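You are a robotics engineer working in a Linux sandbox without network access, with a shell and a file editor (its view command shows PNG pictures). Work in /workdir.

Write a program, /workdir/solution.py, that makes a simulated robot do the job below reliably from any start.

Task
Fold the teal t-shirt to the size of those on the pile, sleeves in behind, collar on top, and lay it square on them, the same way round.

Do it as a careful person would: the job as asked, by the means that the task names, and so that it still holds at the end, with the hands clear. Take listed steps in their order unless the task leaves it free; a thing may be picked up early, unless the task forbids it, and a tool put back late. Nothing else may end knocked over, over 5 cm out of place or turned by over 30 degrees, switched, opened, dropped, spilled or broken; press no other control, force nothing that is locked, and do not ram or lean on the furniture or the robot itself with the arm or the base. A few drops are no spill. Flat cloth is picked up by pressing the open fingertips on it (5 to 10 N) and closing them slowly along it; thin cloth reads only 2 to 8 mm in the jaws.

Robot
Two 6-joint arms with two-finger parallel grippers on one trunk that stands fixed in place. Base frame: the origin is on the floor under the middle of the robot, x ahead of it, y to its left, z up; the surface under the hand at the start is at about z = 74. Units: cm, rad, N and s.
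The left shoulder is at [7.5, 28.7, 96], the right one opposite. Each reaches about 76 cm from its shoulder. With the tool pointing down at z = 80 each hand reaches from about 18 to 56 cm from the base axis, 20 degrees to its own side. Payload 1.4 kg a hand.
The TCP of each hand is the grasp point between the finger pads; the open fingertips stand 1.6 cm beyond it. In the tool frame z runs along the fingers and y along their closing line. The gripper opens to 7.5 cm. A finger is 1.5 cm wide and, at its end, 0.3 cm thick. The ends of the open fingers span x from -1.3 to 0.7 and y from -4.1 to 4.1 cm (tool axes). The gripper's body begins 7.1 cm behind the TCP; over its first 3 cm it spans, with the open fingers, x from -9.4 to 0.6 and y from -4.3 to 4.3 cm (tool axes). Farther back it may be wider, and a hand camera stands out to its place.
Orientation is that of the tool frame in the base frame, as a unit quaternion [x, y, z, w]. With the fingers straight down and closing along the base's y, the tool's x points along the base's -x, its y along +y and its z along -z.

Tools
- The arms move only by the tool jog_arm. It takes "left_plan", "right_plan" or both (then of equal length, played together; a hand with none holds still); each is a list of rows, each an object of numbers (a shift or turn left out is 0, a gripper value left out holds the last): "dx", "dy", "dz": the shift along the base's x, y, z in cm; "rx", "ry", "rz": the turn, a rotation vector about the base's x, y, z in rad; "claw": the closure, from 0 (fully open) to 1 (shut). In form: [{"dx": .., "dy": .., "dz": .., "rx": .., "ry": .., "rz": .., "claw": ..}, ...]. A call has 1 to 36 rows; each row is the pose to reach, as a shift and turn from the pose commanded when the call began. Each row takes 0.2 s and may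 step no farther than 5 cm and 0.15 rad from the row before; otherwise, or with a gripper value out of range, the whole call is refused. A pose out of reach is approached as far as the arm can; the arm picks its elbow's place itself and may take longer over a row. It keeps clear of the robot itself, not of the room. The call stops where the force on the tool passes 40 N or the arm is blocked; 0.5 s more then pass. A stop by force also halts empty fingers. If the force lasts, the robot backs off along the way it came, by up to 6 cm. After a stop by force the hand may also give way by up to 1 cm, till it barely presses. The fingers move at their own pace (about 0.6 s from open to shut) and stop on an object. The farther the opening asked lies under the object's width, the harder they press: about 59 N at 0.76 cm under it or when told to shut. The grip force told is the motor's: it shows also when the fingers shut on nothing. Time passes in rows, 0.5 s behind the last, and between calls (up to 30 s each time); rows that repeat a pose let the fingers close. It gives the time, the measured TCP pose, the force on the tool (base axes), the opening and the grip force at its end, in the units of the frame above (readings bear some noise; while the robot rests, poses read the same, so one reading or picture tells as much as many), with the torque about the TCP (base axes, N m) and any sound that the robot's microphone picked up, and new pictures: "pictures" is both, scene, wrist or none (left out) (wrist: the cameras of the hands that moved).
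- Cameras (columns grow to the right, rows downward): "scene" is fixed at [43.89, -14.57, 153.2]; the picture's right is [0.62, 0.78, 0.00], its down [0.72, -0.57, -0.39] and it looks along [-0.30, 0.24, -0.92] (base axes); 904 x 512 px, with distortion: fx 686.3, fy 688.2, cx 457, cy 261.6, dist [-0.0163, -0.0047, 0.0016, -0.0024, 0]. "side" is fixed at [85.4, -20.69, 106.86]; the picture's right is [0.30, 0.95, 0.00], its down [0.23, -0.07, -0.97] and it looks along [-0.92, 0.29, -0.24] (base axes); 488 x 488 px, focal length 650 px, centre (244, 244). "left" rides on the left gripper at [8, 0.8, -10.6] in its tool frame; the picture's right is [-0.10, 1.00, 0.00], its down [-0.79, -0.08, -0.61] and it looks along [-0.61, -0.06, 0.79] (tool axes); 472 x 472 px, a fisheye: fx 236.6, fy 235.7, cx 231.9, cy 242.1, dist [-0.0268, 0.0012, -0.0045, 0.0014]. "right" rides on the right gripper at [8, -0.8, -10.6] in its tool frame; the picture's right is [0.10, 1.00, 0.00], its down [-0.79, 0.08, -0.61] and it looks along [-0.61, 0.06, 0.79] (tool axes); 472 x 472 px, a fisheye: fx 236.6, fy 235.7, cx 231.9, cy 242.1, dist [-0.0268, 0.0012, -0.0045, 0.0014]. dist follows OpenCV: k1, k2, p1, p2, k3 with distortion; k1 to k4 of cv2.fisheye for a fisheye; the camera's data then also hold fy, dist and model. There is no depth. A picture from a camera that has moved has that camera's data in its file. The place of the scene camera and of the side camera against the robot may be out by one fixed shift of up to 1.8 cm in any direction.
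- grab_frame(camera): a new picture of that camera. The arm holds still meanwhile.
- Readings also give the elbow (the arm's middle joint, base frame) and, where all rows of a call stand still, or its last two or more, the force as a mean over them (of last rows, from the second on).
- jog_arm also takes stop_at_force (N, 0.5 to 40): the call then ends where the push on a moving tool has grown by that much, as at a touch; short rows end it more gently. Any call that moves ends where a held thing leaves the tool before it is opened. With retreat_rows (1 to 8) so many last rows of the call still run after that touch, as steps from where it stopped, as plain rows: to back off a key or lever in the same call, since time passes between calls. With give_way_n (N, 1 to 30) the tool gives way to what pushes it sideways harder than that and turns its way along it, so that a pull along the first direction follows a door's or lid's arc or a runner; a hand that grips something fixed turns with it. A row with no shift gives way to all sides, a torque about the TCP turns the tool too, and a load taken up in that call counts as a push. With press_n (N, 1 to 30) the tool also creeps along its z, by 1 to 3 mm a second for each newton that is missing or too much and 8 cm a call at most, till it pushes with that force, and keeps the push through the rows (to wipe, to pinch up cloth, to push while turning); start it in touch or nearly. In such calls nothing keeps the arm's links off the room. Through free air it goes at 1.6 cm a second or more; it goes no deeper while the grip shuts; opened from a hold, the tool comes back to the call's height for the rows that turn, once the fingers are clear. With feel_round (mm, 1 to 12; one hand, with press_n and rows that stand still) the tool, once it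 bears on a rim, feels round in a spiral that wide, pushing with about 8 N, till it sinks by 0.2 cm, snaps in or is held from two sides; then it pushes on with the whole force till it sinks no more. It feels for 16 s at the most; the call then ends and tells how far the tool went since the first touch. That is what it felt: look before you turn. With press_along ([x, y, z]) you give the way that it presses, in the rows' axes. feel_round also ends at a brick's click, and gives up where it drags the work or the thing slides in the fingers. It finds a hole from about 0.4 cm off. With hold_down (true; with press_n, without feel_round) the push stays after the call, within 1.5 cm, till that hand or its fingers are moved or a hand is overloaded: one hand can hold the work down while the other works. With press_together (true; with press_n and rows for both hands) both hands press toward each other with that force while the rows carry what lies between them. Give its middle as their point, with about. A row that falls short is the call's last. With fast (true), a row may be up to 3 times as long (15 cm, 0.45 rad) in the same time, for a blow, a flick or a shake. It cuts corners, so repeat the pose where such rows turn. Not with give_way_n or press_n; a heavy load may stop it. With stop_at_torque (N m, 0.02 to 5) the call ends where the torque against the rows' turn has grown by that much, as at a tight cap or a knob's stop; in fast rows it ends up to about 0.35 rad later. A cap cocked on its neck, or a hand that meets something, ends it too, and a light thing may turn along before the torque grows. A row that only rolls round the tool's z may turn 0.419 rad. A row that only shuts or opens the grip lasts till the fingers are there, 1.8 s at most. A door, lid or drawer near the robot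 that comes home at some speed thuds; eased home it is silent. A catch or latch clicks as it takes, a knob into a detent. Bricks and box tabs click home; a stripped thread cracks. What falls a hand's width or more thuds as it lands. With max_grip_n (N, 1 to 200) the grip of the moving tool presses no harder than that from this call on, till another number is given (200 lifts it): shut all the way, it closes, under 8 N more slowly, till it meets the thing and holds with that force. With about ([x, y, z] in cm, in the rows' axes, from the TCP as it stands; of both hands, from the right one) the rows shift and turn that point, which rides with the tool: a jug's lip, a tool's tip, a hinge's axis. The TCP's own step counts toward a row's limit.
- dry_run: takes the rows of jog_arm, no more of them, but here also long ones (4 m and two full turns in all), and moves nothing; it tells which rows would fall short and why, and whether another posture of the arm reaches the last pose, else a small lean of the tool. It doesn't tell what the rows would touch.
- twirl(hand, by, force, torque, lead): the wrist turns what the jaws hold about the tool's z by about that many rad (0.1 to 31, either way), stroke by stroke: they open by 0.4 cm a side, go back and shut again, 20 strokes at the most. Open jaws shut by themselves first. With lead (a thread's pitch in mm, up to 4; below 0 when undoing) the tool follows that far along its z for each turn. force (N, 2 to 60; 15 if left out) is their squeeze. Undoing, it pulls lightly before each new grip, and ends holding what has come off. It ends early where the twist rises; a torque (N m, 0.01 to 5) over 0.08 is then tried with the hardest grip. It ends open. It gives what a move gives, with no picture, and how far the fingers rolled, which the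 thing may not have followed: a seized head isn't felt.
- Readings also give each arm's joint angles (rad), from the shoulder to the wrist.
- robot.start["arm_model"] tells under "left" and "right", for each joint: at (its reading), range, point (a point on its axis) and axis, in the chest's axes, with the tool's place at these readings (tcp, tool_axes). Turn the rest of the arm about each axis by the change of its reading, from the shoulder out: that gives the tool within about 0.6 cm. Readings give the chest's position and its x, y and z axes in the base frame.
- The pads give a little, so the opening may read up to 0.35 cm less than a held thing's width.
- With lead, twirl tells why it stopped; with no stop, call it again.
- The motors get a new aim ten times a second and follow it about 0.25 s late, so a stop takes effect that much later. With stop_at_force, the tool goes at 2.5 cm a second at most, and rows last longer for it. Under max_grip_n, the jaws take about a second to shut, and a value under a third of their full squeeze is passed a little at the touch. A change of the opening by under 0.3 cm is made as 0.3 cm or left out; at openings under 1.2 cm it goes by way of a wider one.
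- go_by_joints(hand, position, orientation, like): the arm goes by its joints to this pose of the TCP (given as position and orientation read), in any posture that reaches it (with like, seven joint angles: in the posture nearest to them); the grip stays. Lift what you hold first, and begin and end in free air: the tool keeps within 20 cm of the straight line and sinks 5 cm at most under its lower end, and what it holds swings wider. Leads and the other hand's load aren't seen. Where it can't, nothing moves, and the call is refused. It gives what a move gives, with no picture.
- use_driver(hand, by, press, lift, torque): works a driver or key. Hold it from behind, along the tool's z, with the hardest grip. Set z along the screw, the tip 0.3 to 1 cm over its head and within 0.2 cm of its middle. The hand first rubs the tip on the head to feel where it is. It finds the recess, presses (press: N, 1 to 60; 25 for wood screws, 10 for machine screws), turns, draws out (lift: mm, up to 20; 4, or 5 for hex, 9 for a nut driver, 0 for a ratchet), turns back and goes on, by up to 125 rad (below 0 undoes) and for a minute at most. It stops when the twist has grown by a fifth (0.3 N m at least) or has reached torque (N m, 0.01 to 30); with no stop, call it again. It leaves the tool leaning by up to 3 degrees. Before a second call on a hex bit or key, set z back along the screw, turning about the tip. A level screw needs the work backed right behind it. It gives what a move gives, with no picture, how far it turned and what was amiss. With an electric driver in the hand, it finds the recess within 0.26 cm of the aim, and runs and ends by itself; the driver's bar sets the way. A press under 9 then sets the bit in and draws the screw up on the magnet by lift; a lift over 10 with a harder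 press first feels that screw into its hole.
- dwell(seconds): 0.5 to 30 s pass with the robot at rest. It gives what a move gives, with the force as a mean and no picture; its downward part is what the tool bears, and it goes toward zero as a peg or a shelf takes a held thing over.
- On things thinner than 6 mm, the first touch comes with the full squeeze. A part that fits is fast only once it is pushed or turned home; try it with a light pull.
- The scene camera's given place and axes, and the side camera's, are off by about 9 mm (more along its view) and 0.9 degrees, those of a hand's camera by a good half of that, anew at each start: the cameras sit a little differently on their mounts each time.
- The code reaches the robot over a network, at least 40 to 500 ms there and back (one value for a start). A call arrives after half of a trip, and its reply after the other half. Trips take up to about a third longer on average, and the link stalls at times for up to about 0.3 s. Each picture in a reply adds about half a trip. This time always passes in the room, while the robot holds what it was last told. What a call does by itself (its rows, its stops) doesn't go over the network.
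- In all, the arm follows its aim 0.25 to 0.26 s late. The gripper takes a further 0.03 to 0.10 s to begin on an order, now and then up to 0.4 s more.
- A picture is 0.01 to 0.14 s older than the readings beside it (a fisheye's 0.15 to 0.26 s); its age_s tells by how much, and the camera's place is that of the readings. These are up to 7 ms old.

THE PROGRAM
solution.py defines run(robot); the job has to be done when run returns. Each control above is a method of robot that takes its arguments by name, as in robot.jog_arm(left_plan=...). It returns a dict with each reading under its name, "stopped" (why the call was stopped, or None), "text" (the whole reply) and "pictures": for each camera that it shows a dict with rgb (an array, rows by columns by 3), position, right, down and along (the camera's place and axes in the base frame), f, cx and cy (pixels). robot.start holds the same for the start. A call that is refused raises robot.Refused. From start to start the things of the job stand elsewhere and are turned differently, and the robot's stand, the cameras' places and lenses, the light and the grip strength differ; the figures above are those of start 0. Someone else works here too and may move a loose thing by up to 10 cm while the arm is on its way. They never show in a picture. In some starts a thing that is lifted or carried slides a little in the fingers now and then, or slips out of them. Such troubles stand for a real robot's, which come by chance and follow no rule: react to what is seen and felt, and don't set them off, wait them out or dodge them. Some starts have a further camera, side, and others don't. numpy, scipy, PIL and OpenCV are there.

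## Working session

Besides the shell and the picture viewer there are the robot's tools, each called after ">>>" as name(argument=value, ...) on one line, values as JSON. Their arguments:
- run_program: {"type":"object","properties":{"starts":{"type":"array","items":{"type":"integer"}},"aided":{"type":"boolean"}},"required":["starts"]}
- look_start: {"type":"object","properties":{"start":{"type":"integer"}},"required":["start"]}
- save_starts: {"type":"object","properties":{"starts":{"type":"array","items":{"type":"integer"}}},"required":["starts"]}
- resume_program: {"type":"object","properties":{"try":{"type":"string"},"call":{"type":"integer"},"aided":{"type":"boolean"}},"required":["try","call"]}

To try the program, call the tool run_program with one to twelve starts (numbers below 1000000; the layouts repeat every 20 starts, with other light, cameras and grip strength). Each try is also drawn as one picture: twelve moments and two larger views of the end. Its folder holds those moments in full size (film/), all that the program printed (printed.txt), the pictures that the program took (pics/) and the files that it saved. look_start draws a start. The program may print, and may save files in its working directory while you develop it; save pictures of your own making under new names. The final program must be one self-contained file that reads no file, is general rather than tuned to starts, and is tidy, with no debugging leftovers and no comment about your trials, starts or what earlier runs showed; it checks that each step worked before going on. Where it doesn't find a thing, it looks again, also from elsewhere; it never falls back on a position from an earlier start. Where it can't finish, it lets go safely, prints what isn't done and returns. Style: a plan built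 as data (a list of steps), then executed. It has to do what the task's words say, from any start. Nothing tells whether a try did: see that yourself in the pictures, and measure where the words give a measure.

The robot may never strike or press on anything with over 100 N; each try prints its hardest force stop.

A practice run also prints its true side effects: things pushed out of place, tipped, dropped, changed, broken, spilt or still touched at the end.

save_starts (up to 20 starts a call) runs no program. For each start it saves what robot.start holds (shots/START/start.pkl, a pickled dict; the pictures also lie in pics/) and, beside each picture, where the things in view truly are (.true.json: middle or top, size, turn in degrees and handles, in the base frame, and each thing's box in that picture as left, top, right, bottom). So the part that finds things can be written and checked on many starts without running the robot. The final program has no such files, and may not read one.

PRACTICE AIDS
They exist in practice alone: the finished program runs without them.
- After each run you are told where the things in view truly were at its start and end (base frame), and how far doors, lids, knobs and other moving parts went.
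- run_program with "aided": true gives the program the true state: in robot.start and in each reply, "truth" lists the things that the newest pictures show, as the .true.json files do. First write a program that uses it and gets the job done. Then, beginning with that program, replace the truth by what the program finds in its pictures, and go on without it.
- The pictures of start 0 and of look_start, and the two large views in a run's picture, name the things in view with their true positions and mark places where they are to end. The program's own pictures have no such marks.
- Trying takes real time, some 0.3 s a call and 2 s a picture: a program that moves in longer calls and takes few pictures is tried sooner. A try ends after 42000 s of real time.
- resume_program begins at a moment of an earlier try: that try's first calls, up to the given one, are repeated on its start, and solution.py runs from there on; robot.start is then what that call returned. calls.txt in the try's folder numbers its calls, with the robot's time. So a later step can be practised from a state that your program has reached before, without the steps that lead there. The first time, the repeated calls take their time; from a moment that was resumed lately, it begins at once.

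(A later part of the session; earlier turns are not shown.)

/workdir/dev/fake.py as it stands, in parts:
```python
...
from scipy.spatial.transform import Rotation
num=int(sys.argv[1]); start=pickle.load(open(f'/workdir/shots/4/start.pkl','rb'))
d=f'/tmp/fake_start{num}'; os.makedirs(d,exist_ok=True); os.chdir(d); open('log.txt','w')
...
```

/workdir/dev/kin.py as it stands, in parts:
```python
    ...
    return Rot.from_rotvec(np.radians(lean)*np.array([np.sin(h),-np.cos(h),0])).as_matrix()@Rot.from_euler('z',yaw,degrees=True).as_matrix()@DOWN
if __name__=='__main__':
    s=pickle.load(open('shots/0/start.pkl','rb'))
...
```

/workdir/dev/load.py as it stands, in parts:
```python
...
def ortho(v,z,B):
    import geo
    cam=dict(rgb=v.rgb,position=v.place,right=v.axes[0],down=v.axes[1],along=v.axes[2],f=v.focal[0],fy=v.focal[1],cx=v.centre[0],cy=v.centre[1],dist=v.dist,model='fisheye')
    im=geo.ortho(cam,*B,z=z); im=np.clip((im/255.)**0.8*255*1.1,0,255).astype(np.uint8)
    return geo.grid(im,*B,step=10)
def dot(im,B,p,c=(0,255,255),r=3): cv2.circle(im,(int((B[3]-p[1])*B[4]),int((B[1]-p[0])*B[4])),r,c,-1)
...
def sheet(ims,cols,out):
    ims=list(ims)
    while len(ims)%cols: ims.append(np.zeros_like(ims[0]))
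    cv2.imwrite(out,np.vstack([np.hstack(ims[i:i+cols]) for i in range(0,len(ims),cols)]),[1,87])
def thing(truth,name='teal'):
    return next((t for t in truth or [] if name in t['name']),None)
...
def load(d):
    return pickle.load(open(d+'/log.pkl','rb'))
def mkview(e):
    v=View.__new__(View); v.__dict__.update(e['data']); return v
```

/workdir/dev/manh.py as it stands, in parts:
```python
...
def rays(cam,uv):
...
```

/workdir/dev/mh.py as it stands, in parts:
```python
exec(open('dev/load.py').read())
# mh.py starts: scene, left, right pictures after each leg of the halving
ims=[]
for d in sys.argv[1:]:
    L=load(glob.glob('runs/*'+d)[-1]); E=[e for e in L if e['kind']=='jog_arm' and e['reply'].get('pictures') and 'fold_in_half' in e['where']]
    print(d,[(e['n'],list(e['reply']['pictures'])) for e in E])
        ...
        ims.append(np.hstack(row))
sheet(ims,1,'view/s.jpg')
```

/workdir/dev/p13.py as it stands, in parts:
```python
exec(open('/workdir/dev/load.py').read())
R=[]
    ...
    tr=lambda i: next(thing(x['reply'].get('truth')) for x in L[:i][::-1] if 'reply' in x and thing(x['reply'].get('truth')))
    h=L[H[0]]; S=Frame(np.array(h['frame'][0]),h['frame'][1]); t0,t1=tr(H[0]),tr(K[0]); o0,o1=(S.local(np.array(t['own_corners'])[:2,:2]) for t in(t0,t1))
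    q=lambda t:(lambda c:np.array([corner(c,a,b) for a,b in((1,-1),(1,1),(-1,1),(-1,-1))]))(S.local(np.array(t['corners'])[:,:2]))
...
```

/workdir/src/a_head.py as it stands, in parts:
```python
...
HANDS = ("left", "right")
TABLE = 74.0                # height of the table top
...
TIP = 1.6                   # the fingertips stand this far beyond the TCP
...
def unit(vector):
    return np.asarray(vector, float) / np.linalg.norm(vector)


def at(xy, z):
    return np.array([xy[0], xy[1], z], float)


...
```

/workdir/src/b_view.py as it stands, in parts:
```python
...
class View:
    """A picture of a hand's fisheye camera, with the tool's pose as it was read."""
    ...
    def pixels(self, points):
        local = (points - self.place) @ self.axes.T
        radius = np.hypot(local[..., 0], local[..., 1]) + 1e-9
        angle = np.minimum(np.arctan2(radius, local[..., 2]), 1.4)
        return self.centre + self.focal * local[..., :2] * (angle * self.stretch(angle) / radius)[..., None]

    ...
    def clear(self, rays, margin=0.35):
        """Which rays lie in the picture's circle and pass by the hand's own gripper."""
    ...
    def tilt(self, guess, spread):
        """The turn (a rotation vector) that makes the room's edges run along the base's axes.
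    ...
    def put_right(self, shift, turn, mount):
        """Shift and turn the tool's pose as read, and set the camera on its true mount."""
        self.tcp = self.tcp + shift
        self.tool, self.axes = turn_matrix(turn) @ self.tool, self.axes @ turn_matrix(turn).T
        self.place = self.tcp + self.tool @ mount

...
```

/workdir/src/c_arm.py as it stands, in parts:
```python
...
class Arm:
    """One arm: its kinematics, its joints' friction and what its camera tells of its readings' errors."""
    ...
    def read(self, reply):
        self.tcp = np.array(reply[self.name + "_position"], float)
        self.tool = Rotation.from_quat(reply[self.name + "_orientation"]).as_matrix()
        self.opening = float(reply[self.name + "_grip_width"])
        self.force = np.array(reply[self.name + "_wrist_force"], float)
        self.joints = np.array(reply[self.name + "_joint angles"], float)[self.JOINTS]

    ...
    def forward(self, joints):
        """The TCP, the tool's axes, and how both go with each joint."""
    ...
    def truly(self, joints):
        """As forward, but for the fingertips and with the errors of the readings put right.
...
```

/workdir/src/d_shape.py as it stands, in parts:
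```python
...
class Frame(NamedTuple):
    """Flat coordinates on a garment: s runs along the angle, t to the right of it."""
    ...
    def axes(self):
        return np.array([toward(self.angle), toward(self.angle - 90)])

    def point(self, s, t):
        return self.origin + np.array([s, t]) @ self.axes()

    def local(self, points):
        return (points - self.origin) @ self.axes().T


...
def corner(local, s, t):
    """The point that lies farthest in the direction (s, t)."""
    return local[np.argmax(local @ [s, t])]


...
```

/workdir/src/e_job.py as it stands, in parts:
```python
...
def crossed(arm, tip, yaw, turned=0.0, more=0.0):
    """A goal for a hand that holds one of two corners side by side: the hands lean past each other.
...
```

```bash
cd /workdir && cat > dev/mh2.py <<'E'
exec(open('dev/load.py').read())
def note(*a,**k): pass
# left wrist view after leg 2 of the halving, as a map; true hem corners marked
def midview(L,i,name='left'):
    start=pickle.load(open('shots/4/start.pkl','rb')); arm=Arm(name,start)
    k=[j for j,e in enumerate(L) if e['kind']=='jog_arm' and e['reply'].get('pictures') and 'fold_in_half' in e['where']][i]
    V=[e for e in L[:k] if e['kind']=='view' and e['name']==name]; arm.errors=V[-1]['errors']; rep=L[k]['reply']; arm.read(rep)
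    v=View(rep['pictures'][name],arm.tcp,arm.tool,arm.opening); p=V[-1]['data']; mount=(p['place']-p['tcp'])@p['tool']
    _,tool,_,turns=arm.forward(arm.joints); rates=np.c_[turns[:,arm.OFF_JOINTS],tool[:,:2]]
    tip,tt=arm.truly(arm.joints)[:2]; shift=tip-TIP*tt[:,2]-arm.forward(arm.joints)[0]
    g=rates@arm.errors; t,dd=v.tilt(g,1.5); v.put_right(shift,t,mount)
    return v,rep,np.degrees(t-g),np.degrees(dd),tip,L[k]
if __name__=='__main__':
  ims=[]
  for d in sorted(glob.glob('runs/033_*')):
    L=load(d); v,rep,dt,dd,tip,e=midview(L,int(sys.argv[1])); B=[18,54,-24,20,7]; im=ortho(v,74.4,B); t=thing(rep.get('truth'))
    if t:
        for p in t['own_corners']: dot(im,B,p)
        for p in t['corners']: dot(im,B,p,(0,0,255))
    cv2.putText(im,d[-4:],(30,18),0,0.6,(255,0,0),2); ims.append(im); print(d[-4:],dt,dd,'cam',v.place,'tip',tip)
  sheet(ims,4,'view/s.jpg')
E
python dev/mh2.py 1
```

```text
5367 [-0.1 -0.6  0.7] [0.2 0.2 0.2] cam [23.4  4.2 95.3] tip [28.4 -9.2 91.5]
5387 [ 0.2 -0.1  0.2] [0.1 0.2 0.2] cam [22.7  5.6 96.4] tip [27.3 -8.5 91.4]
5408 [ 0.2 -0.8  0.7] [0.2 0.1 0.1] cam [22.6  4.  96.1] tip [27.4 -9.3 91.3]
5436 [ 0.3 -0.5  0.8] [0.2 0.2 0.2] cam [22.2  3.4 95.2] tip [27.5 -9.6 91.4]
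5446 [ 0.  -0.1  0.3] [0.2 0.2 0.2] cam [24.2  4.2 95.8] tip [29.1 -8.9 91.3]
5461 [ 0.1 -0.5  0.3] [0.2 0.2 0.2] cam [23.5  4.1 95.6] tip [28.2 -9.1 91.6]
5485 [ 0.3 -0.8 -0.1] [0.2 0.2 0.2] cam [22.3  5.4 96.1] tip [26.5 -7.8 91.2]
5517 [ 1.2 -0.6  0. ] [0.2 0.2 0.2] cam [21.8  2.6 96. ] tip [ 26.8 -10.1  91.1]
5522 [ 0.9 -0.5 -0. ] [0.2 0.2 0.1] cam [23.3  4.6 95.9] tip [28.3 -9.3 91. ]
5549 [-0.2 -0.6  0.2] [0.2 0.2 0.2] cam [24.3  4.9 94.9] tip [29.5 -9.  91.1]
5572 [ 0.6 -0.7  0. ] [0.2 0.2 0.2] cam [23.3  4.4 95.4] tip [27.9 -8.9 91.4]
5599 [ 0.7 -0.4 -0.1] [0.2 0.2 0.2] cam [22.7  4.7 95.6] tip [27.2 -9.1 91.4]
```

View /workdir/view/s.jpg

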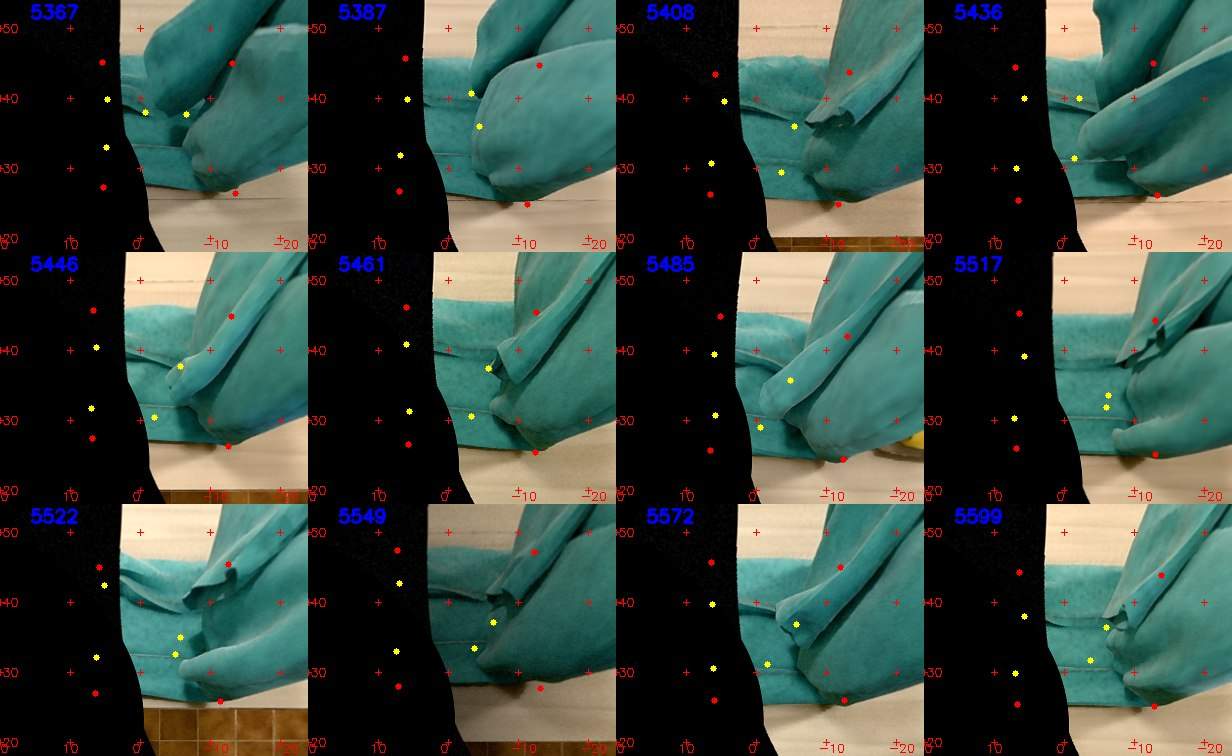

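```bash
cd /workdir && cat > dev/p14.py <<'E'
exec(open('dev/load.py').read())
def note(*a,**k): pass
start=pickle.load(open('shots/4/start.pkl','rb')); A={h:Arm(h,start) for h in HANDS}
S={}
for d in sorted(sum((glob.glob(f'runs/{r}_*') for r in sys.argv[1:]),[])):
    L=load(d)
    for step in ('lay_out','fold_far_side','fold_in_half','carry_over'):
        I=[i for i,e in enumerate(L) if e.get('tag')=='miss' and e['where']==step+'/handle' and 'left' in e and 'right' in e]
        for k,i in enumerate(I[:4 if step=='carry_over' else 3]):
            rep=next(x['reply'] for x in L[:i][::-1] if x['kind']=='jog_arm'); tip={}; C={}
            for h in HANDS:
                A[h].read(rep); A[h].errors=[e for e in L[:i] if e['kind']=='view' and e['name']==h][-1]['errors']
                tip[h],tool,J,T=A[h].truly(A[h].joints); J=J+np.cross(T.T,TIP*tool[:,2]).T; C[h]=J@np.diag(1/Arm.STIFFNESS)@J.T
            line=unit(tip['right']-tip['left']); m={h:np.array(L[i][h]) for h in HANDS}; g=(m['left']-m['right'])@line; F=g/(line@(C['left']+C['right'])@line)
            fw=np.cross([0,0,1],line); B=np.array([unit(fw),line,np.cross(unit(fw),line)*-1])
            S.setdefault((step,k),[]).append(np.r_[g,F,np.linalg.norm(tip['right']-tip['left']),B@m['left'],B@m['right'],B@(m['left']-C['left']@line*F),B@(m['right']+C['right']@line*F)])
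for k,v in S.items():
    v=np.array(v); print(k,len(v)); print('  g,F,sep',v.mean(0)[:3],v.std(0)[:3],'miss L',v.mean(0)[3:6],'R',v.mean(0)[6:9],'resid L',v.mean(0)[9:12],v.std(0)[9:12],'R',v.mean(0)[12:],v.std(0)[12:])
E
python dev/p14.py 032 033
```

```text
('lay_out', 0) 24
  g,F,sep [ 0.5  0.4 38.9] [0.2 0.1 0.4] miss L [-0.   0.2 -0.2] R [-0.1 -0.3 -0. ] resid L [-0.  -0.  -0.2] [0.1 0.1 0.2] R [-0.1 -0.  -0. ] [0.2 0.1 0.3]
('lay_out', 1) 24
  g,F,sep [ 0.5  0.5 38.9] [0.2 0.2 0.4] miss L [ 0.3  0.3 -0.1] R [ 0.1 -0.2 -0. ] resid L [ 0.2  0.1 -0.1] [0.2 0.1 0.1] R [-0.   0.1 -0. ] [0.1 0.1 0.1]
('fold_far_side', 0) 24
  g,F,sep [ 0.1  0.1 31. ] [0.2 0.2 0.7] miss L [-0.5  0.1 -0.3] R [-0.3 -0.1 -0.2] resid L [-0.5  0.  -0.2] [0.2 0.1 0.1] R [-0.3  0.  -0.2] [0.2 0.1 0.2]
('fold_in_half', 0) 24
  g,F,sep [ 1.2  0.8 14.8] [0.4 0.3 1.2] miss L [0.  0.9 0.9] R [-0.1 -0.3 -0. ] resid L [-0.1  0.3  0.8] [0.2 0.1 0.2] R [-0.1  0.3  0.1] [0.1 0.1 0.1]
('fold_in_half', 1) 24
  g,F,sep [ 1.2  0.9 14.8] [0.4 0.3 1.2] miss L [0.1 0.5 0.3] R [ 0.  -0.6 -0.1] resid L [0.1 0.  0.1] [0.1 0.1 0.1] R [0.1 0.  0.1] [0.1 0.1 0.1]
('fold_in_half', 2) 24
  g,F,sep [ 1.4  0.9 14.8] [0.5 0.3 1.2] miss L [ 0.1  0.8 -0.1] R [-0.2 -0.6  0.3] resid L [ 0.2  0.1 -0.3] [0.1 0.1 0.1] R [-0.2  0.1  0.4] [0.1 0.1 0.3]
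('carry_over', 0) 23
  g,F,sep [ 5.1  4.2 12.2] [0.5 0.4 0.9] miss L [0.  2.1 1.3] R [ 0.1 -2.9 -0.1] resid L [ 0.1 -0.  -0.1] [0.3 0.2 0.4] R [ 0.4 -0.   0.2] [0.2 0.2 0.2]
('carry_over', 1) 23
  g,F,sep [ 5.4  6.1 12.6] [0.6 0.7 1. ] miss L [-0.7  2.4  1.7] R [-0.5 -3.   0. ] resid L [ 0.2 -0.  -0.4] [0.3 0.2 0.2] R [ 0.3 -0.   0. ] [0.4 0.2 0.2]
('carry_over', 2) 23
  g,F,sep [ 5.   5.3 12.5] [0.6 0.7 0.9] miss L [-1.   2.3  1.6] R [-1.1 -2.8 -0.6] resid L [ 0.1 -0.1 -0.4] [0.2 0.1 0.3] R [-0.5 -0.1 -0.3] [0.3 0.1 0.2]
('carry_over', 3) 23
  g,F,sep [ 4.5  4.3 12.3] [0.5 0.6 0.9] miss L [-1.   2.2  1.6] R [-1.  -2.4 -1. ] resid L [ 0.  -0.1  0. ] [0.2 0.1 0.3] R [-0.7 -0.1 -0.6] [0.3 0.1 0.3]
```

```bash
cd /workdir && cat dev/p7.py; python dev/p7.py 029 030 031 032 033 2>&1 | tail -64
```

```text
exec(open('dev/load.py').read())
R=[]
for run in sys.argv[1:]:
  for d in sorted(glob.glob(f'runs/{run}_*'),key=lambda d:int(d.split('start')[-1])):
    if not os.path.exists(d+'/log.pkl'): continue
    L=load(d); K=[i for i,e in enumerate(L) if e.get('tag')=='held' and 'carry' in e['where']]
    H=[i for i,e in enumerate(L) if e.get('tag')=='half']
    if not K or not H: continue
    k=K[0]; ic=max(i for i,e in enumerate(L[:k]) if e.get('tag')=='carry'); c=L[ic]
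    tr=lambda i: next(thing(x['reply'].get('truth')) for x in L[:i][::-1] if 'reply' in x and thing(x['reply'].get('truth')))
    t0=tr(H[0]); t1=tr(ic); P=[i for i,e in enumerate(L) if e['kind']=='view' and 'check_on_pile' in e['where']]
    if not P: continue
    t2=tr(P[0]); h=L[H[0]]; S=Frame(np.array(h['frame'][0]),h['frame'][1])
    F0=Frame(np.array(t0['centre'][:2]),90); cs=F0.local(np.array(t0['corners'])[:,:2]); own0=F0.local(np.array(t0['own_corners'])[:2,:2])
    hn,hf=corner(cs,1,-1),corner(cs,1,1); a=own0[0,1]-hn[1]; b=hf[1]-own0[1,1]
    box=Frame(np.array(c['box'][0]),c['box'][1]); own=box.local(np.array(t1['own_corners'])[:2,:2])
    sp={n:np.array(v) for n,v in c['spots'].items()}
    o0,o1=S.local(np.array(t0['own_corners'])[:2,:2]),S.local(np.array(t1['own_corners'])[:2,:2])
    nk=lambda t: np.linalg.norm(np.array(t['own_corners'])[:2,:2]-t['neck'][:2],axis=1)
    W=list(L[k]['widths'].values()); drop=nk(t2)-nk(t1)
    R.append([int(run),int(d[-4:]),sp['left'][1]-(own[0,1]-a),own[0,0]-sp['left'][0],W[0]*10,drop[0],own[1,1]+b-sp['right'][1],own[1,0]-sp['right'][0],W[1]*10,drop[1],*(o1-o0)[:,1],(o1-o0)[:,0].mean()+h['drag'],S.local(box.point(*sp['left']))[1],S.local(box.point(*sp['right']))[1],S.local(F0.point(*hn))[1],S.local(F0.point(*hf))[1]])
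R=np.array(R); pickle.dump(R,open('view/r7.pkl','wb'))
print('run start | L in down w drop | R in down w drop | hem dt L R, ds | spots t in strip frame | hem edges')
for r in R[np.argsort(R[:,4])][:26]: print(int(r[0]),int(r[1]),r[2:6],r[6:10],r[10:13],r[13:15],r[15:])
for run in set(R[:,0]): print(run,R[R[:,0]==run][:,2:].mean(0),'\n    ',R[R[:,0]==run][:,2:].std(0))
print('drops',R[(R[:,5]>4)|(R[:,9]>4)][:,:10])
run start | L in down w drop | R in down w drop | hem dt L R, ds | spots t in strip frame | hem edges
30 4692 [ 1.2  2.9  3.7 14.7] [2.5 2.1 9.  0.2] [ 0.6 -0.3  0.1] [ 1.7 16. ] [-0.2 18.6]
29 4553 [-0.4  2.1  4.2 10.2] [-0.1  1.6  8.8  1.3] [-0.2 -1.7 -0.1] [ 0.1 16.2] [ 0.6 17.8]
30 4741 [ 1.8  1.4  4.3 15.3] [2.1 1.3 9.  0. ] [ 0.2 -0.1 -0.5] [ 1.8 15.9] [-0.2 18.1]
32 5268 [ 0.4  1.1  4.3 14.9] [ 2.8  0.5 10.1 -1.6] [ 1.9  1.1 -0.4] [ 2.  15.5] [-0.3 17.2]
29 4480 [-0.2  3.   4.5  8.1] [0.5 1.2 6.9 1.6] [ 0.6 -0.9 -0.3] [ 0.7 17.7] [ 0.1 19. ]
30 4856 [0.5 1.8 4.6 0.8] [ 3.4  1.4 17.1  0.1] [ 1.9  1.3 -0.9] [ 1.9 15.4] [-0.5 17.6]
29 4445 [ 1.   1.3  4.6 -0.6] [-1.   2.3  6.1  0.8] [-0.3 -2.5  0.3] [ 0.6 16.5] [-0.1 18.1]
29 4635 [ 1.   0.7  4.7 -3.3] [ 2.7  1.5  7.  -1.4] [1.4 0.9 0.4] [ 2.8 17.2] [ 0.2 18.8]
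29 4562 [ 0.8  1.6  4.7 -0.9] [ 0.6  1.5  7.4 -0.4] [ 0.8  0.1 -0.7] [ 1.1 16.7] [-0.5 17.2]
31 4906 [ 1.6  1.1  4.8 -0.5] [ 2.7  1.3  9.2 -0.2] [ 0.7  1.2 -1.3] [ 2.4 16.8] [ 0.  18.1]
30 4764 [ 1.4  1.6  4.8 14.1] [2.2 1.7 9.4 0.2] [ 0.5 -0.5 -0.3] [ 1.7 16.4] [-0.2 19.2]
30 4720 [ 1.8  1.5  4.9 -0.7] [1.3 1.7 8.9 0.3] [ 0.  -0.5 -1.1] [ 2.  16.2] [ 0.2 18. ]
32 5127 [ 1.3  1.9  5.1 15.9] [ 3.1  1.7 11.5  0.4] [1.7 0.8 0.2] [ 2.3 16.4] [-0.6 18.8]
33 5367 [ 1.1  0.9  5.2 -0.7] [ 3.6  0.9 10.7  0.7] [2.1 1.5 0.3] [ 2.9 15.3] [-0.6 17.2]
29 4598 [ 2.   1.5  5.7 -0.6] [ 0.8  1.4  6.6 -0.4] [-0.3 -0.7 -0.1] [ 1.7 15.9] [ 0.  17.4]
30 4788 [ 2.5  1.7  5.7 -0.2] [1.9 1.7 8.8 0.5] [-0.4 -0.8 -0.5] [ 1.7 16.1] [-0.4 18.7]
29 4432 [ 1.3  2.3  5.7 -2.6] [2.1 1.9 7.3 1.5] [-0.3 -0.2 -0.4] [ 0.9 15.7] [ 0.3 18.4]
31 4951 [ 1.5  2.8  5.8 -0.7] [0.6 2.  8.3 0.1] [ 0.5 -1.  -0.2] [ 1.7 16.1] [-0.2 17.7]
30 4647 [-0.   1.1  5.8 -4.2] [ 3.1  1.3  8.2 -2.2] [ 1.6  0.7 -0.4] [ 1.7 16.5] [-0.  18.8]
30 4663 [ 2.   2.   5.9 -1.3] [ 1.3  0.4  8.6 -0.2] [-0.2 -0.6 -1. ] [ 1.7 16.1] [-0.3 17.9]
29 4403 [ 0.3  2.5  5.9 -0.3] [0.5 0.9 6.8 0.6] [ 0.3 -0.7 -0.3] [ 0.4 16.9] [-0.3 18.1]
32 5224 [ 2.   1.7  6.  -0.7] [2.2 2.  6.8 0.6] [ 0.3 -0.5  0.2] [ 2.1 16.6] [-0.2 19.3]
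31 4929 [ 1.1  3.1  6.1 -0.1] [ 2.2  2.5 10.9  0.3] [ 1.  -0.2  1.1] [ 2.  16.1] [-0.  18.5]
31 5067 [ 1.1  1.8  6.1 11.9] [ 2.9  1.6 11.9 -0.3] [ 1.7  0.8 -1.6] [ 2.2 16.2] [-0.5 18.5]
31 5018 [2.4 1.8 6.2 0.1] [ 1.2  1.4  9.  -0.3] [ 0.  -0.4 -0.4] [ 2.  15.4] [-0.5 17. ]
31 5039 [ 1.8  2.5  6.3 -1.8] [1.2 1.9 9.2 1.5] [-0.  -0.9  0.1] [ 1.8 16.4] [ 0.  18.5]
32.0 [ 1.9  1.8  6.8  2.   1.6  1.6  8.8  0.4  0.2 -0.6  0.1  1.9 16.1 -0.2 18.4] 
     [0.9 0.5 1.4 6.4 1.2 0.4 1.6 0.7 1.  1.2 0.5 0.2 0.5 0.4 0.6]
33.0 [ 2.1  1.6  8.3 -1.7  2.3  1.4  9.   0.1  0.7 -0.1  0.3  2.6 16.1 -0.2 18.5] 
     [0.6 0.7 2.4 1.2 1.2 0.5 1.2 1.  0.7 1.2 0.4 0.5 0.5 0.3 0.9]
29.0 [ 0.8  2.   5.4  0.8  1.1  1.6  7.1  0.4  0.3 -0.6 -0.2  1.2 16.7  0.1 18.3] 
     [0.7 0.7 0.8 4.1 1.1 0.4 0.7 1.  0.6 0.9 0.4 0.8 0.6 0.4 0.7]
30.0 [ 1.7  1.8  5.8  3.   1.5  1.6  9.2  0.   0.3 -0.7 -0.3  1.8 16.1 -0.3 18.4] 
     [0.8 0.4 1.4 6.9 1.2 0.4 2.5 0.7 0.8 1.1 0.6 0.1 0.4 0.2 0.4]
31.0 [ 1.7  2.1  6.5  0.4  1.7  1.7  9.1  0.3  0.3 -0.5 -0.3  1.9 16.3 -0.  18.5] 
     [0.5 0.6 0.8 3.6 0.6 0.6 1.3 0.7 0.6 0.8 0.7 0.2 0.5 0.4 0.8]
drops [[  29.  4480.    -0.2    3.     4.5    8.1    0.5    1.2    6.9    1.6]
 [  29.  4553.    -0.4    2.1    4.2   10.2   -0.1    1.6    8.8    1.3]
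 [  30.  4692.     1.2    2.9    3.7   14.7    2.5    2.1    9.     0.2]
 [  30.  4741.     1.8    1.4    4.3   15.3    2.1    1.3    9.     0. ]
 [  30.  4764.     1.4    1.6    4.8   14.1    2.2    1.7    9.4    0.2]
 [  31.  5067.     1.1    1.8    6.1   11.9    2.9    1.6   11.9   -0.3]
 [  32.  5127.     1.3    1.9    5.1   15.9    3.1    1.7   11.5    0.4]
 [  32.  5268.     0.4    1.1    4.3   14.9    2.8    0.5   10.1   -1.6]]
```

```bash
cd /workdir && mkdir -p old/src033 && cp src/* old/src033/ && cat > dev/mh3.py <<'E'
exec(open('dev/load.py').read())
def note(*a,**k): pass
# where the hem's corners fall in the left camera at candidate stages of the halving
start=pickle.load(open('shots/4/start.pkl','rb')); pic=start['pictures']['left']; start['pictures']={}
class R: pass
for d in sorted(glob.glob('runs/033_*'))[::3]:
    L=load(d); k=next(i for i,e in enumerate(L) if e.get('tag')=='half'); h=L[k]; F=Frame(np.array(h['frame'][0]),h['frame'][1])
    arm=Arm('left',start); V=[e for e in L[:k] if e['kind']=='view' and e['name']=='left'][-1]; arm.errors=V['errors']; v=mkview(V); mount=(v.place-v.tcp)@v.tool; ax=v.axes@v.tool
    s,t=h['spots']['left']; first=(s+h['spots']['right'][0])/2
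    for short,z,over,last in ((16.2,17,.57,0),(9.5,11,.75,.3),(9.5,11,.75,0),(8.5,10.5,.78,.2),(7,9.5,.8,.2),(7,10.5,.8,0),(6,8.5,.85,.3)):
        p=F.point(h['land']-short+(1-2*over)*(s-first)+over*2.6,t+(1-last)*.5+last*.4); g=crossed(arm,at(p,TABLE+z),-70+F.angle-90,more=last*20)
        v.tool=g.tool; v.tcp=g.tip-TIP*g.tool[:,2]; v.place=v.tcp+g.tool@mount; v.axes=ax@g.tool.T; v.opening=0.4
        P=np.array([at(F.point(h['hem']-h['drag']+0.3,tt),74.3) for tt in (0,9,18.5)]); rays=(P-v.place)/np.linalg.norm(P-v.place,axis=1,keepdims=True)
        print(d[-4:],short,z,last,'lean %.0f'%np.degrees(np.arccos(-g.tool[2,2])),'cam',v.place,'hem',P[0],'ang',np.degrees(np.arccos(rays@v.axes[2])),v.pixels(P).ravel(),v.clear(rays))
E
python dev/mh3.py
```

```text
5367 16.2 17 0 lean 39 cam [22.9  4.9 95. ] hem [26.2  8.6 74.3] ang [83.1 77.3 74. ] [251.9 -67.1 357.3 -30.6 420.3  22.6] [False False False]
5367 9.5 11 0.3 lean 41 cam [23.7 12.3 88.4] hem [26.2  8.6 74.3] ang [61.8 59.5 61.9] [244.6  -3.3 369.6  48.7 432.7  98.9] [False  True False]
5367 9.5 11 0 lean 35 cam [23.3 11.7 90. ] hem [26.2  8.6 74.3] ang [58.6 55.9 58.3] [234.8   8.5 350.1  51.9 413.6  96.1] [ True  True  True]
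5367 8.5 10.5 0.2 lean 38 cam [23.6 13.1 88.7] hem [26.2  8.6 74.3] ang [56.1 54.5 58. ] [236.4  17.9 356.7  62.7 420.7 107.2] [ True  True  True]
5367 7 9.5 0.2 lean 37 cam [23.6 14.6 88. ] hem [26.2  8.6 74.3] ang [49.  48.9 54.3] [230.6  44.5 350.2  84.1 414.9 123.5] [ True  True  True]
5367 7 10.5 0 lean 33 cam [23.4 14.1 90. ] hem [26.2  8.6 74.3] ang [48.9 47.7 52.2] [224.7  45.3 335.4  79.7 400.4 116.3] [ True  True  True]
5367 6 8.5 0.3 lean 39 cam [23.8 15.9 86.4] hem [26.2  8.6 74.3] ang [44.1 45.7 52.8] [229.2  63.5 352.2 101.5 417.2 138.1] [ True  True  True]
5436 16.2 17 0 lean 39 cam [22.   3.9 94.9] hem [25.5  8.3 74.3] ang [84.9 79.1 75.7] [264.3 -66.  369.7 -31.6 430.6  23.8] [False False False]
5436 9.5 11 0.3 lean 41 cam [22.6 11.2 88.4] hem [25.5  8.3 74.3] ang [64.5 62.2 64.2] [260.1 -11.7 384.   46.9 443.8 100.3] [False False False]
5436 9.5 11 0 lean 35 cam [22.1 10.6 89.9] hem [25.5  8.3 74.3] ang [61.  58.5 60.5] [248.4   0.1 363.   48.8 424.   96. ] [False  True  True]
5436 8.5 10.5 0.2 lean 38 cam [22.4 12.  88.6] hem [25.5  8.3 74.3] ang [58.6 57.2 60.3] [250.8   9.1 370.5  60.  431.6 107.8] [ True  True  True]
5436 7 9.5 0.2 lean 38 cam [22.4 13.5 87.6] hem [25.5  8.3 74.3] ang [51.9 52.  56.9] [244.5  34.1 364.9  80.3 426.5 123. ] [ True  True  True]
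5436 7 10.5 0 lean 34 cam [22.2 13.1 89.6] hem [25.5  8.3 74.3] ang [51.5 50.6 54.8] [236.8  35.1 348.4  74.8 411.1 114.5] [ True  True  True]
5436 6 8.5 0.3 lean 39 cam [22.6 14.7 86.4] hem [25.5  8.3 74.3] ang [46.6 48.7 55.3] [243.3  54.2 366.4  98.8 428.3 138.8] [ True  True  True]
5485 16.2 17 0 lean 38 cam [22.2  5.3 96.1] hem [25.6  9.4 74.3] ang [82.9 76.7 73. ] [235.1 -67.7 337.5 -36.7 402.3  12.7] [False False False]
5485 9.5 11 0.3 lean 40 cam [23.5 12.7 89.5] hem [25.6  9.4 74.3] ang [63.6 59.8 61.2] [226.8 -10.1 350.9  35.5 417.3  83.8] [False  True False]
5485 9.5 11 0 lean 34 cam [23.1 12.  91. ] hem [25.6  9.4 74.3] ang [60.3 56.3 57.6] [219.6   2.5 334.   41.3 400.1  84.3] [ True  True  True]
5485 8.5 10.5 0.2 lean 38 cam [23.5 13.6 89.5] hem [25.6  9.4 74.3] ang [58.5 55.3 57.6] [219.9   8.8 340.7  49.1 407.4  92.5] [ True  True  True]
5485 7 9.5 0.2 lean 37 cam [23.7 15.  88.7] hem [25.6  9.4 74.3] ang [51.9 49.8 53.8] [215.   34.3 335.3  70.2 402.6 108.9] [ True  True  True]
5485 7 10.5 0 lean 33 cam [23.4 14.5 90.7] hem [25.6  9.4 74.3] ang [51.4 48.5 51.9] [210.4  36.6 321.5  67.9 388.7 103.8] [ True  True  True]
5485 6 8.5 0.3 lean 38 cam [23.9 16.3 87.5] hem [25.6  9.4 74.3] ang [47.1 46.3 52. ] [213.8  53.  337.   87.2 404.8 123.5] [ True  True  True]
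5549 16.2 17 0 lean 39 cam [24.1  4.7 95.2] hem [28.   8.3 74.3] ang [82.5 77.2 74.2] [266.2 -65.8 367.6 -25.2 427.4  27.8] [False False False]
5549 9.5 11 0.3 lean 42 cam [24.6 12.  88.3] hem [28.   8.3 74.3] ang [62.1 60.6 63.1] [262.6  -2.8 382.   52.7 440.7 102.8] [False  True False]
5549 9.5 11 0 lean 36 cam [24.2 11.4 90. ] hem [28.   8.3 74.3] ang [58.9 57.1 59.5] [250.7   7.8 361.3  53.9 420.9  98.1] [ True  True  True]
5549 8.5 10.5 0.2 lean 39 cam [24.5 12.8 88.6] hem [28.   8.3 74.3] ang [56.5 55.8 59.3] [253.3  17.3 368.6  65.2 428.5 109.8] [ True  True  True]
5549 7 9.5 0.2 lean 38 cam [24.5 14.3 87.9] hem [28.   8.3 74.3] ang [49.5 50.4 55.7] [247.1  43.3 361.7  85.8 422.4 125.4] [ True  True  True]
5549 7 10.5 0 lean 34 cam [24.2 13.8 90. ] hem [28.   8.3 74.3] ang [49.4 49.1 53.6] [239.5  43.3 346.1  80.2 407.6 117. ] [ True  True  True]
5549 6 8.5 0.3 lean 40 cam [24.6 15.6 86.4] hem [28.   8.3 74.3] ang [44.6 47.4 54.3] [246.3  62.  364.1 103.1 425.  140.1] [ True  True  True]
```

```bash
cd /workdir && cat > dev/mh4.py <<'E'
exec(open('dev/load.py').read())
for d in sorted(glob.glob('runs/033_*')):
    L=load(d); k=next(i for i,e in enumerate(L) if e.get('tag')=='half'); h=L[k]; F=Frame(np.array(h['frame'][0]),h['frame'][1])
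    tr=lambda i: next(thing(x['reply'].get('truth')) for x in L[:i][::-1] if 'reply' in x and thing(x['reply'].get('truth')))
    J=[j for j,e in enumerate(L) if e['kind']=='jog_arm' and e['reply'].get('pictures') and 'fold_in_half' in e['where']]
    K=next(i for i,e in enumerate(L) if e.get('tag')=='halved')
    print(d[-4:],'seen',F.point(h['hem'],9)[1].round(1),'drag %.1f'%h['drag'],'true hem y',[np.array(tr(i)['own_corners'])[:2,1].mean().round(1).item() for i in [k]+[j+1 for j in J[:3]]+[K]],'neck',tr(k)['neck'][1],tr(K)['neck'][1],'first',F.point(h['spots']['left'][0],0)[1].round(1),F.point(h['spots']['right'][0],0)[1].round(1))
E
python dev/mh4.py
```

```text
5367 seen 26.3 drag 18.3 true hem y [25.7, 4.8, 4.7, 7.6, 7.6] neck -15.7 14.7 first -13.9 -14.4
5387 seen 26.0 drag 18.0 true hem y [25.8, 6.4, 6.3, 8.0, 8.0] neck -15.8 15.6 first -13.9 -14.4
5408 seen 25.7 drag 17.7 true hem y [25.4, 5.4, 5.4, 7.9, 8.0] neck -16.1 15.4 first -13.7 -14.8
5436 seen 25.2 drag 17.2 true hem y [25.6, 6.2, 6.2, 7.9, 7.9] neck -16.1 14.4 first -13.9 -14.9
5446 seen 24.8 drag 16.8 true hem y [25.4, 6.6, 6.6, 8.5, 8.6] neck -16.3 14.4 first -14.1 -15.1
5461 seen 26.3 drag 18.3 true hem y [26.2, 5.8, 5.7, 7.7, 7.7] neck -15.4 15.9 first -13.6 -13.8
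5485 seen 28.1 drag 20.1 true hem y [27.8, 5.8, 5.8, 8.2, 8.2] neck -13.5 16.2 first -11.3 -11.8
5517 seen 26.0 drag 18.0 true hem y [25.7, 6.4, 6.4, 8.2, 8.4] neck -15.7 13.8 first -13.1 -14.2
5522 seen 26.2 drag 18.2 true hem y [25.3, 5.7, 5.6, 7.4, 7.6] neck -15.9 14.4 first -13.6 -14.3
5549 seen 25.5 drag 17.5 true hem y [25.8, 7.2, 7.2, 8.8, 9.0] neck -15.5 13.8 first -13.4 -14.6
5572 seen 26.0 drag 18.0 true hem y [26.2, 6.2, 6.2, 8.2, 8.2] neck -15.3 11.0 first -13.4 -14.4
5599 seen 26.5 drag 18.5 true hem y [26.0, 6.3, 6.3, 8.4, 8.4] neck -15.5 13.5 first -13.4 -13.7
```

```bash
cd /workdir && cat > dev/mh4.py <<'E'
exec(open('dev/load.py').read())
for d in sorted(glob.glob('runs/033_*')):
    L=load(d); k=next(i for i,e in enumerate(L) if e.get('tag')=='half'); h=L[k]; F=Frame(np.array(h['frame'][0]),h['frame'][1])
    tr=lambda i: next(thing(x['reply'].get('truth')) for x in L[:i][::-1] if 'reply' in x and thing(x['reply'].get('truth')))
    J=[j for j,e in enumerate(L) if e['kind']=='jog_arm' and e['reply'].get('pictures') and 'fold_in_half' in e['where']]
    K=next(i for i,e in enumerate(L) if e.get('tag')=='halved'); out=''
    for i in [k]+[j+1 for j in J[1:3]]+[K]:
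        t=tr(i); c=F.local(np.array(t['corners'])[:,:2]); c=np.array([corner(c,a,b) for a,b in((1,-1),(1,1),(-1,1),(-1,-1))]); o=F.local(np.array(t['own_corners'])[:2,:2])
        out+=' | own t %4.1f ds %4.1f front %4.1f %4.1f back %4.1f %4.1f skew %4.1f nk %4.1f'%(o[:,1].mean(),o[1,0]-o[0,0],c[0,1],c[1,1],c[3,1],c[2,1],c[2,0]-c[3,0],F.local(np.array(t['neck'][:2]))[1])
    print(d[-4:],'%.0f'%F.angle,out)
E
python dev/mh4.py
```

```text
5367 88  | own t  8.7 ds  0.0 front -0.6 17.2 back -0.5 17.3 skew -0.9 nk  9.8 | own t 10.2 ds  0.0 front  1.1 18.9 back  0.7 19.4 skew  1.0 nk 10.3 | own t 10.6 ds  0.6 front  1.0 17.7 back  1.5 20.1 skew  1.2 nk 10.7 | own t 10.5 ds  0.7 front  0.5 17.0 back  1.7 20.3 skew  1.7 nk 10.4
5387 88  | own t  8.8 ds -0.4 front -0.5 18.5 back  0.5 18.7 skew -0.3 nk  9.8 | own t 10.1 ds -0.8 front  0.9 19.9 back -0.4 19.4 skew -1.2 nk 11.2 | own t 10.4 ds -1.5 front  0.6 19.3 back -1.3 18.5 skew -2.7 nk 11.6 | own t 10.4 ds -1.5 front  1.6 19.7 back -1.2 18.5 skew -2.7 nk 11.6
5408 89  | own t  8.6 ds -1.6 front  0.1 16.8 back -0.5 18.0 skew -1.5 nk 10.0 | own t  8.8 ds -1.7 front -0.1 17.1 back -1.2 17.7 skew -1.3 nk 11.1 | own t  8.6 ds -1.4 front  0.2 18.3 back -2.0 17.0 skew -1.8 nk 11.2 | own t  8.5 ds -1.5 front  0.7 18.7 back -1.9 17.0 skew -1.6 nk 11.0
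5436 90  | own t  8.6 ds -0.9 front -0.7 18.0 back -0.1 18.2 skew -1.4 nk 10.1 | own t  9.4 ds -1.1 front -0.1 18.8 back  0.6 19.4 skew  0.5 nk 10.9 | own t  9.3 ds -0.6 front  0.5 18.8 back  0.3 19.2 skew -0.1 nk 11.1 | own t  9.2 ds -0.6 front  1.2 18.7 back  0.4 19.3 skew  0.0 nk 10.7
5446 87  | own t  8.8 ds -0.9 front  0.1 18.3 back  0.9 16.6 skew -2.8 nk 11.3 | own t  9.4 ds -0.4 front  0.8 19.0 back  0.5 19.1 skew  0.5 nk 12.2 | own t  9.3 ds  0.2 front  1.8 18.1 back  0.4 19.1 skew -0.7 nk 12.4 | own t  9.2 ds  0.4 front  2.2 17.7 back  0.6 19.2 skew -0.6 nk 11.9
5461 88  | own t  9.4 ds  0.3 front -0.2 19.4 back  0.9 18.8 skew -0.2 nk 11.1 | own t 10.5 ds  0.7 front  1.0 20.6 back  0.4 20.5 skew  0.4 nk 11.9 | own t 10.5 ds  0.1 front  1.5 19.6 back -1.0 18.6 skew -2.9 nk 12.3 | own t 10.3 ds  0.1 front  2.7 20.6 back -1.0 18.6 skew -2.8 nk 13.0
5485 84  | own t  9.2 ds  0.3 front -0.2 19.1 back  0.6 16.3 skew -2.1 nk 11.0 | own t  9.7 ds  1.0 front  0.3 19.5 back  1.1 18.6 skew  1.3 nk 11.9 | own t  9.5 ds  1.0 front  0.1 16.8 back  0.4 18.9 skew  0.3 nk 12.1 | own t  9.5 ds  1.0 front  1.1 16.6 back  0.5 19.0 skew  0.5 nk 11.5
5517 90  | own t  8.7 ds -1.2 front -0.3 19.0 back -0.7 19.1 skew -1.1 nk  9.4 | own t  8.9 ds -1.4 front  0.2 19.5 back -0.7 18.4 skew -0.1 nk 10.4 | own t  8.9 ds -1.4 front -0.5 18.9 back -1.8 18.0 skew -1.2 nk 10.6 | own t  8.6 ds -1.6 front -0.7 18.8 back -1.8 18.1 skew -0.9 nk 10.3
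5522 88  | own t 10.0 ds -0.5 front -0.2 17.7 back  0.4 18.6 skew -0.6 nk  9.8 | own t 10.0 ds -0.8 front -0.3 17.8 back -0.9 18.8 skew -0.5 nk  9.8 | own t 10.2 ds -1.0 front -0.1 18.4 back -2.0 17.8 skew -2.1 nk 10.5 | own t  9.9 ds -1.1 front  0.8 19.4 back -2.0 17.8 skew -1.7 nk 10.3
5549 90  | own t 10.2 ds -0.9 front  0.1 19.5 back -0.5 17.6 skew -1.7 nk  8.8 | own t  9.9 ds -0.3 front  0.0 19.3 back -0.3 19.1 skew  0.9 nk 10.1 | own t  9.9 ds -0.3 front  0.1 19.2 back  0.1 18.9 skew  0.4 nk 10.4 | own t  9.8 ds -0.2 front  0.4 18.3 back  0.3 19.1 skew  0.6 nk 10.4
5572 89  | own t  9.3 ds -0.5 front  0.3 19.6 back  1.7 17.5 skew -2.5 nk 12.1 | own t 10.2 ds  0.2 front  1.0 20.8 back  1.4 20.3 skew  0.9 nk 12.9 | own t  9.8 ds  0.4 front  1.3 19.0 back  1.2 20.8 skew  0.9 nk 12.9 | own t  9.8 ds  0.5 front  1.5 18.0 back  1.2 20.8 skew  1.0 nk 13.4
5599 89  | own t  9.2 ds -1.3 front -0.2 18.7 back  0.4 19.0 skew -0.5 nk 10.4 | own t  8.1 ds -1.2 front -0.3 18.5 back -0.1 18.6 skew -0.5 nk 11.6 | own t  7.9 ds -0.9 front  1.3 19.2 back -1.2 17.5 skew -0.6 nk 12.0 | own t  7.3 ds -0.7 front  1.7 19.7 back -1.1 17.5 skew -0.0 nk 11.9
```

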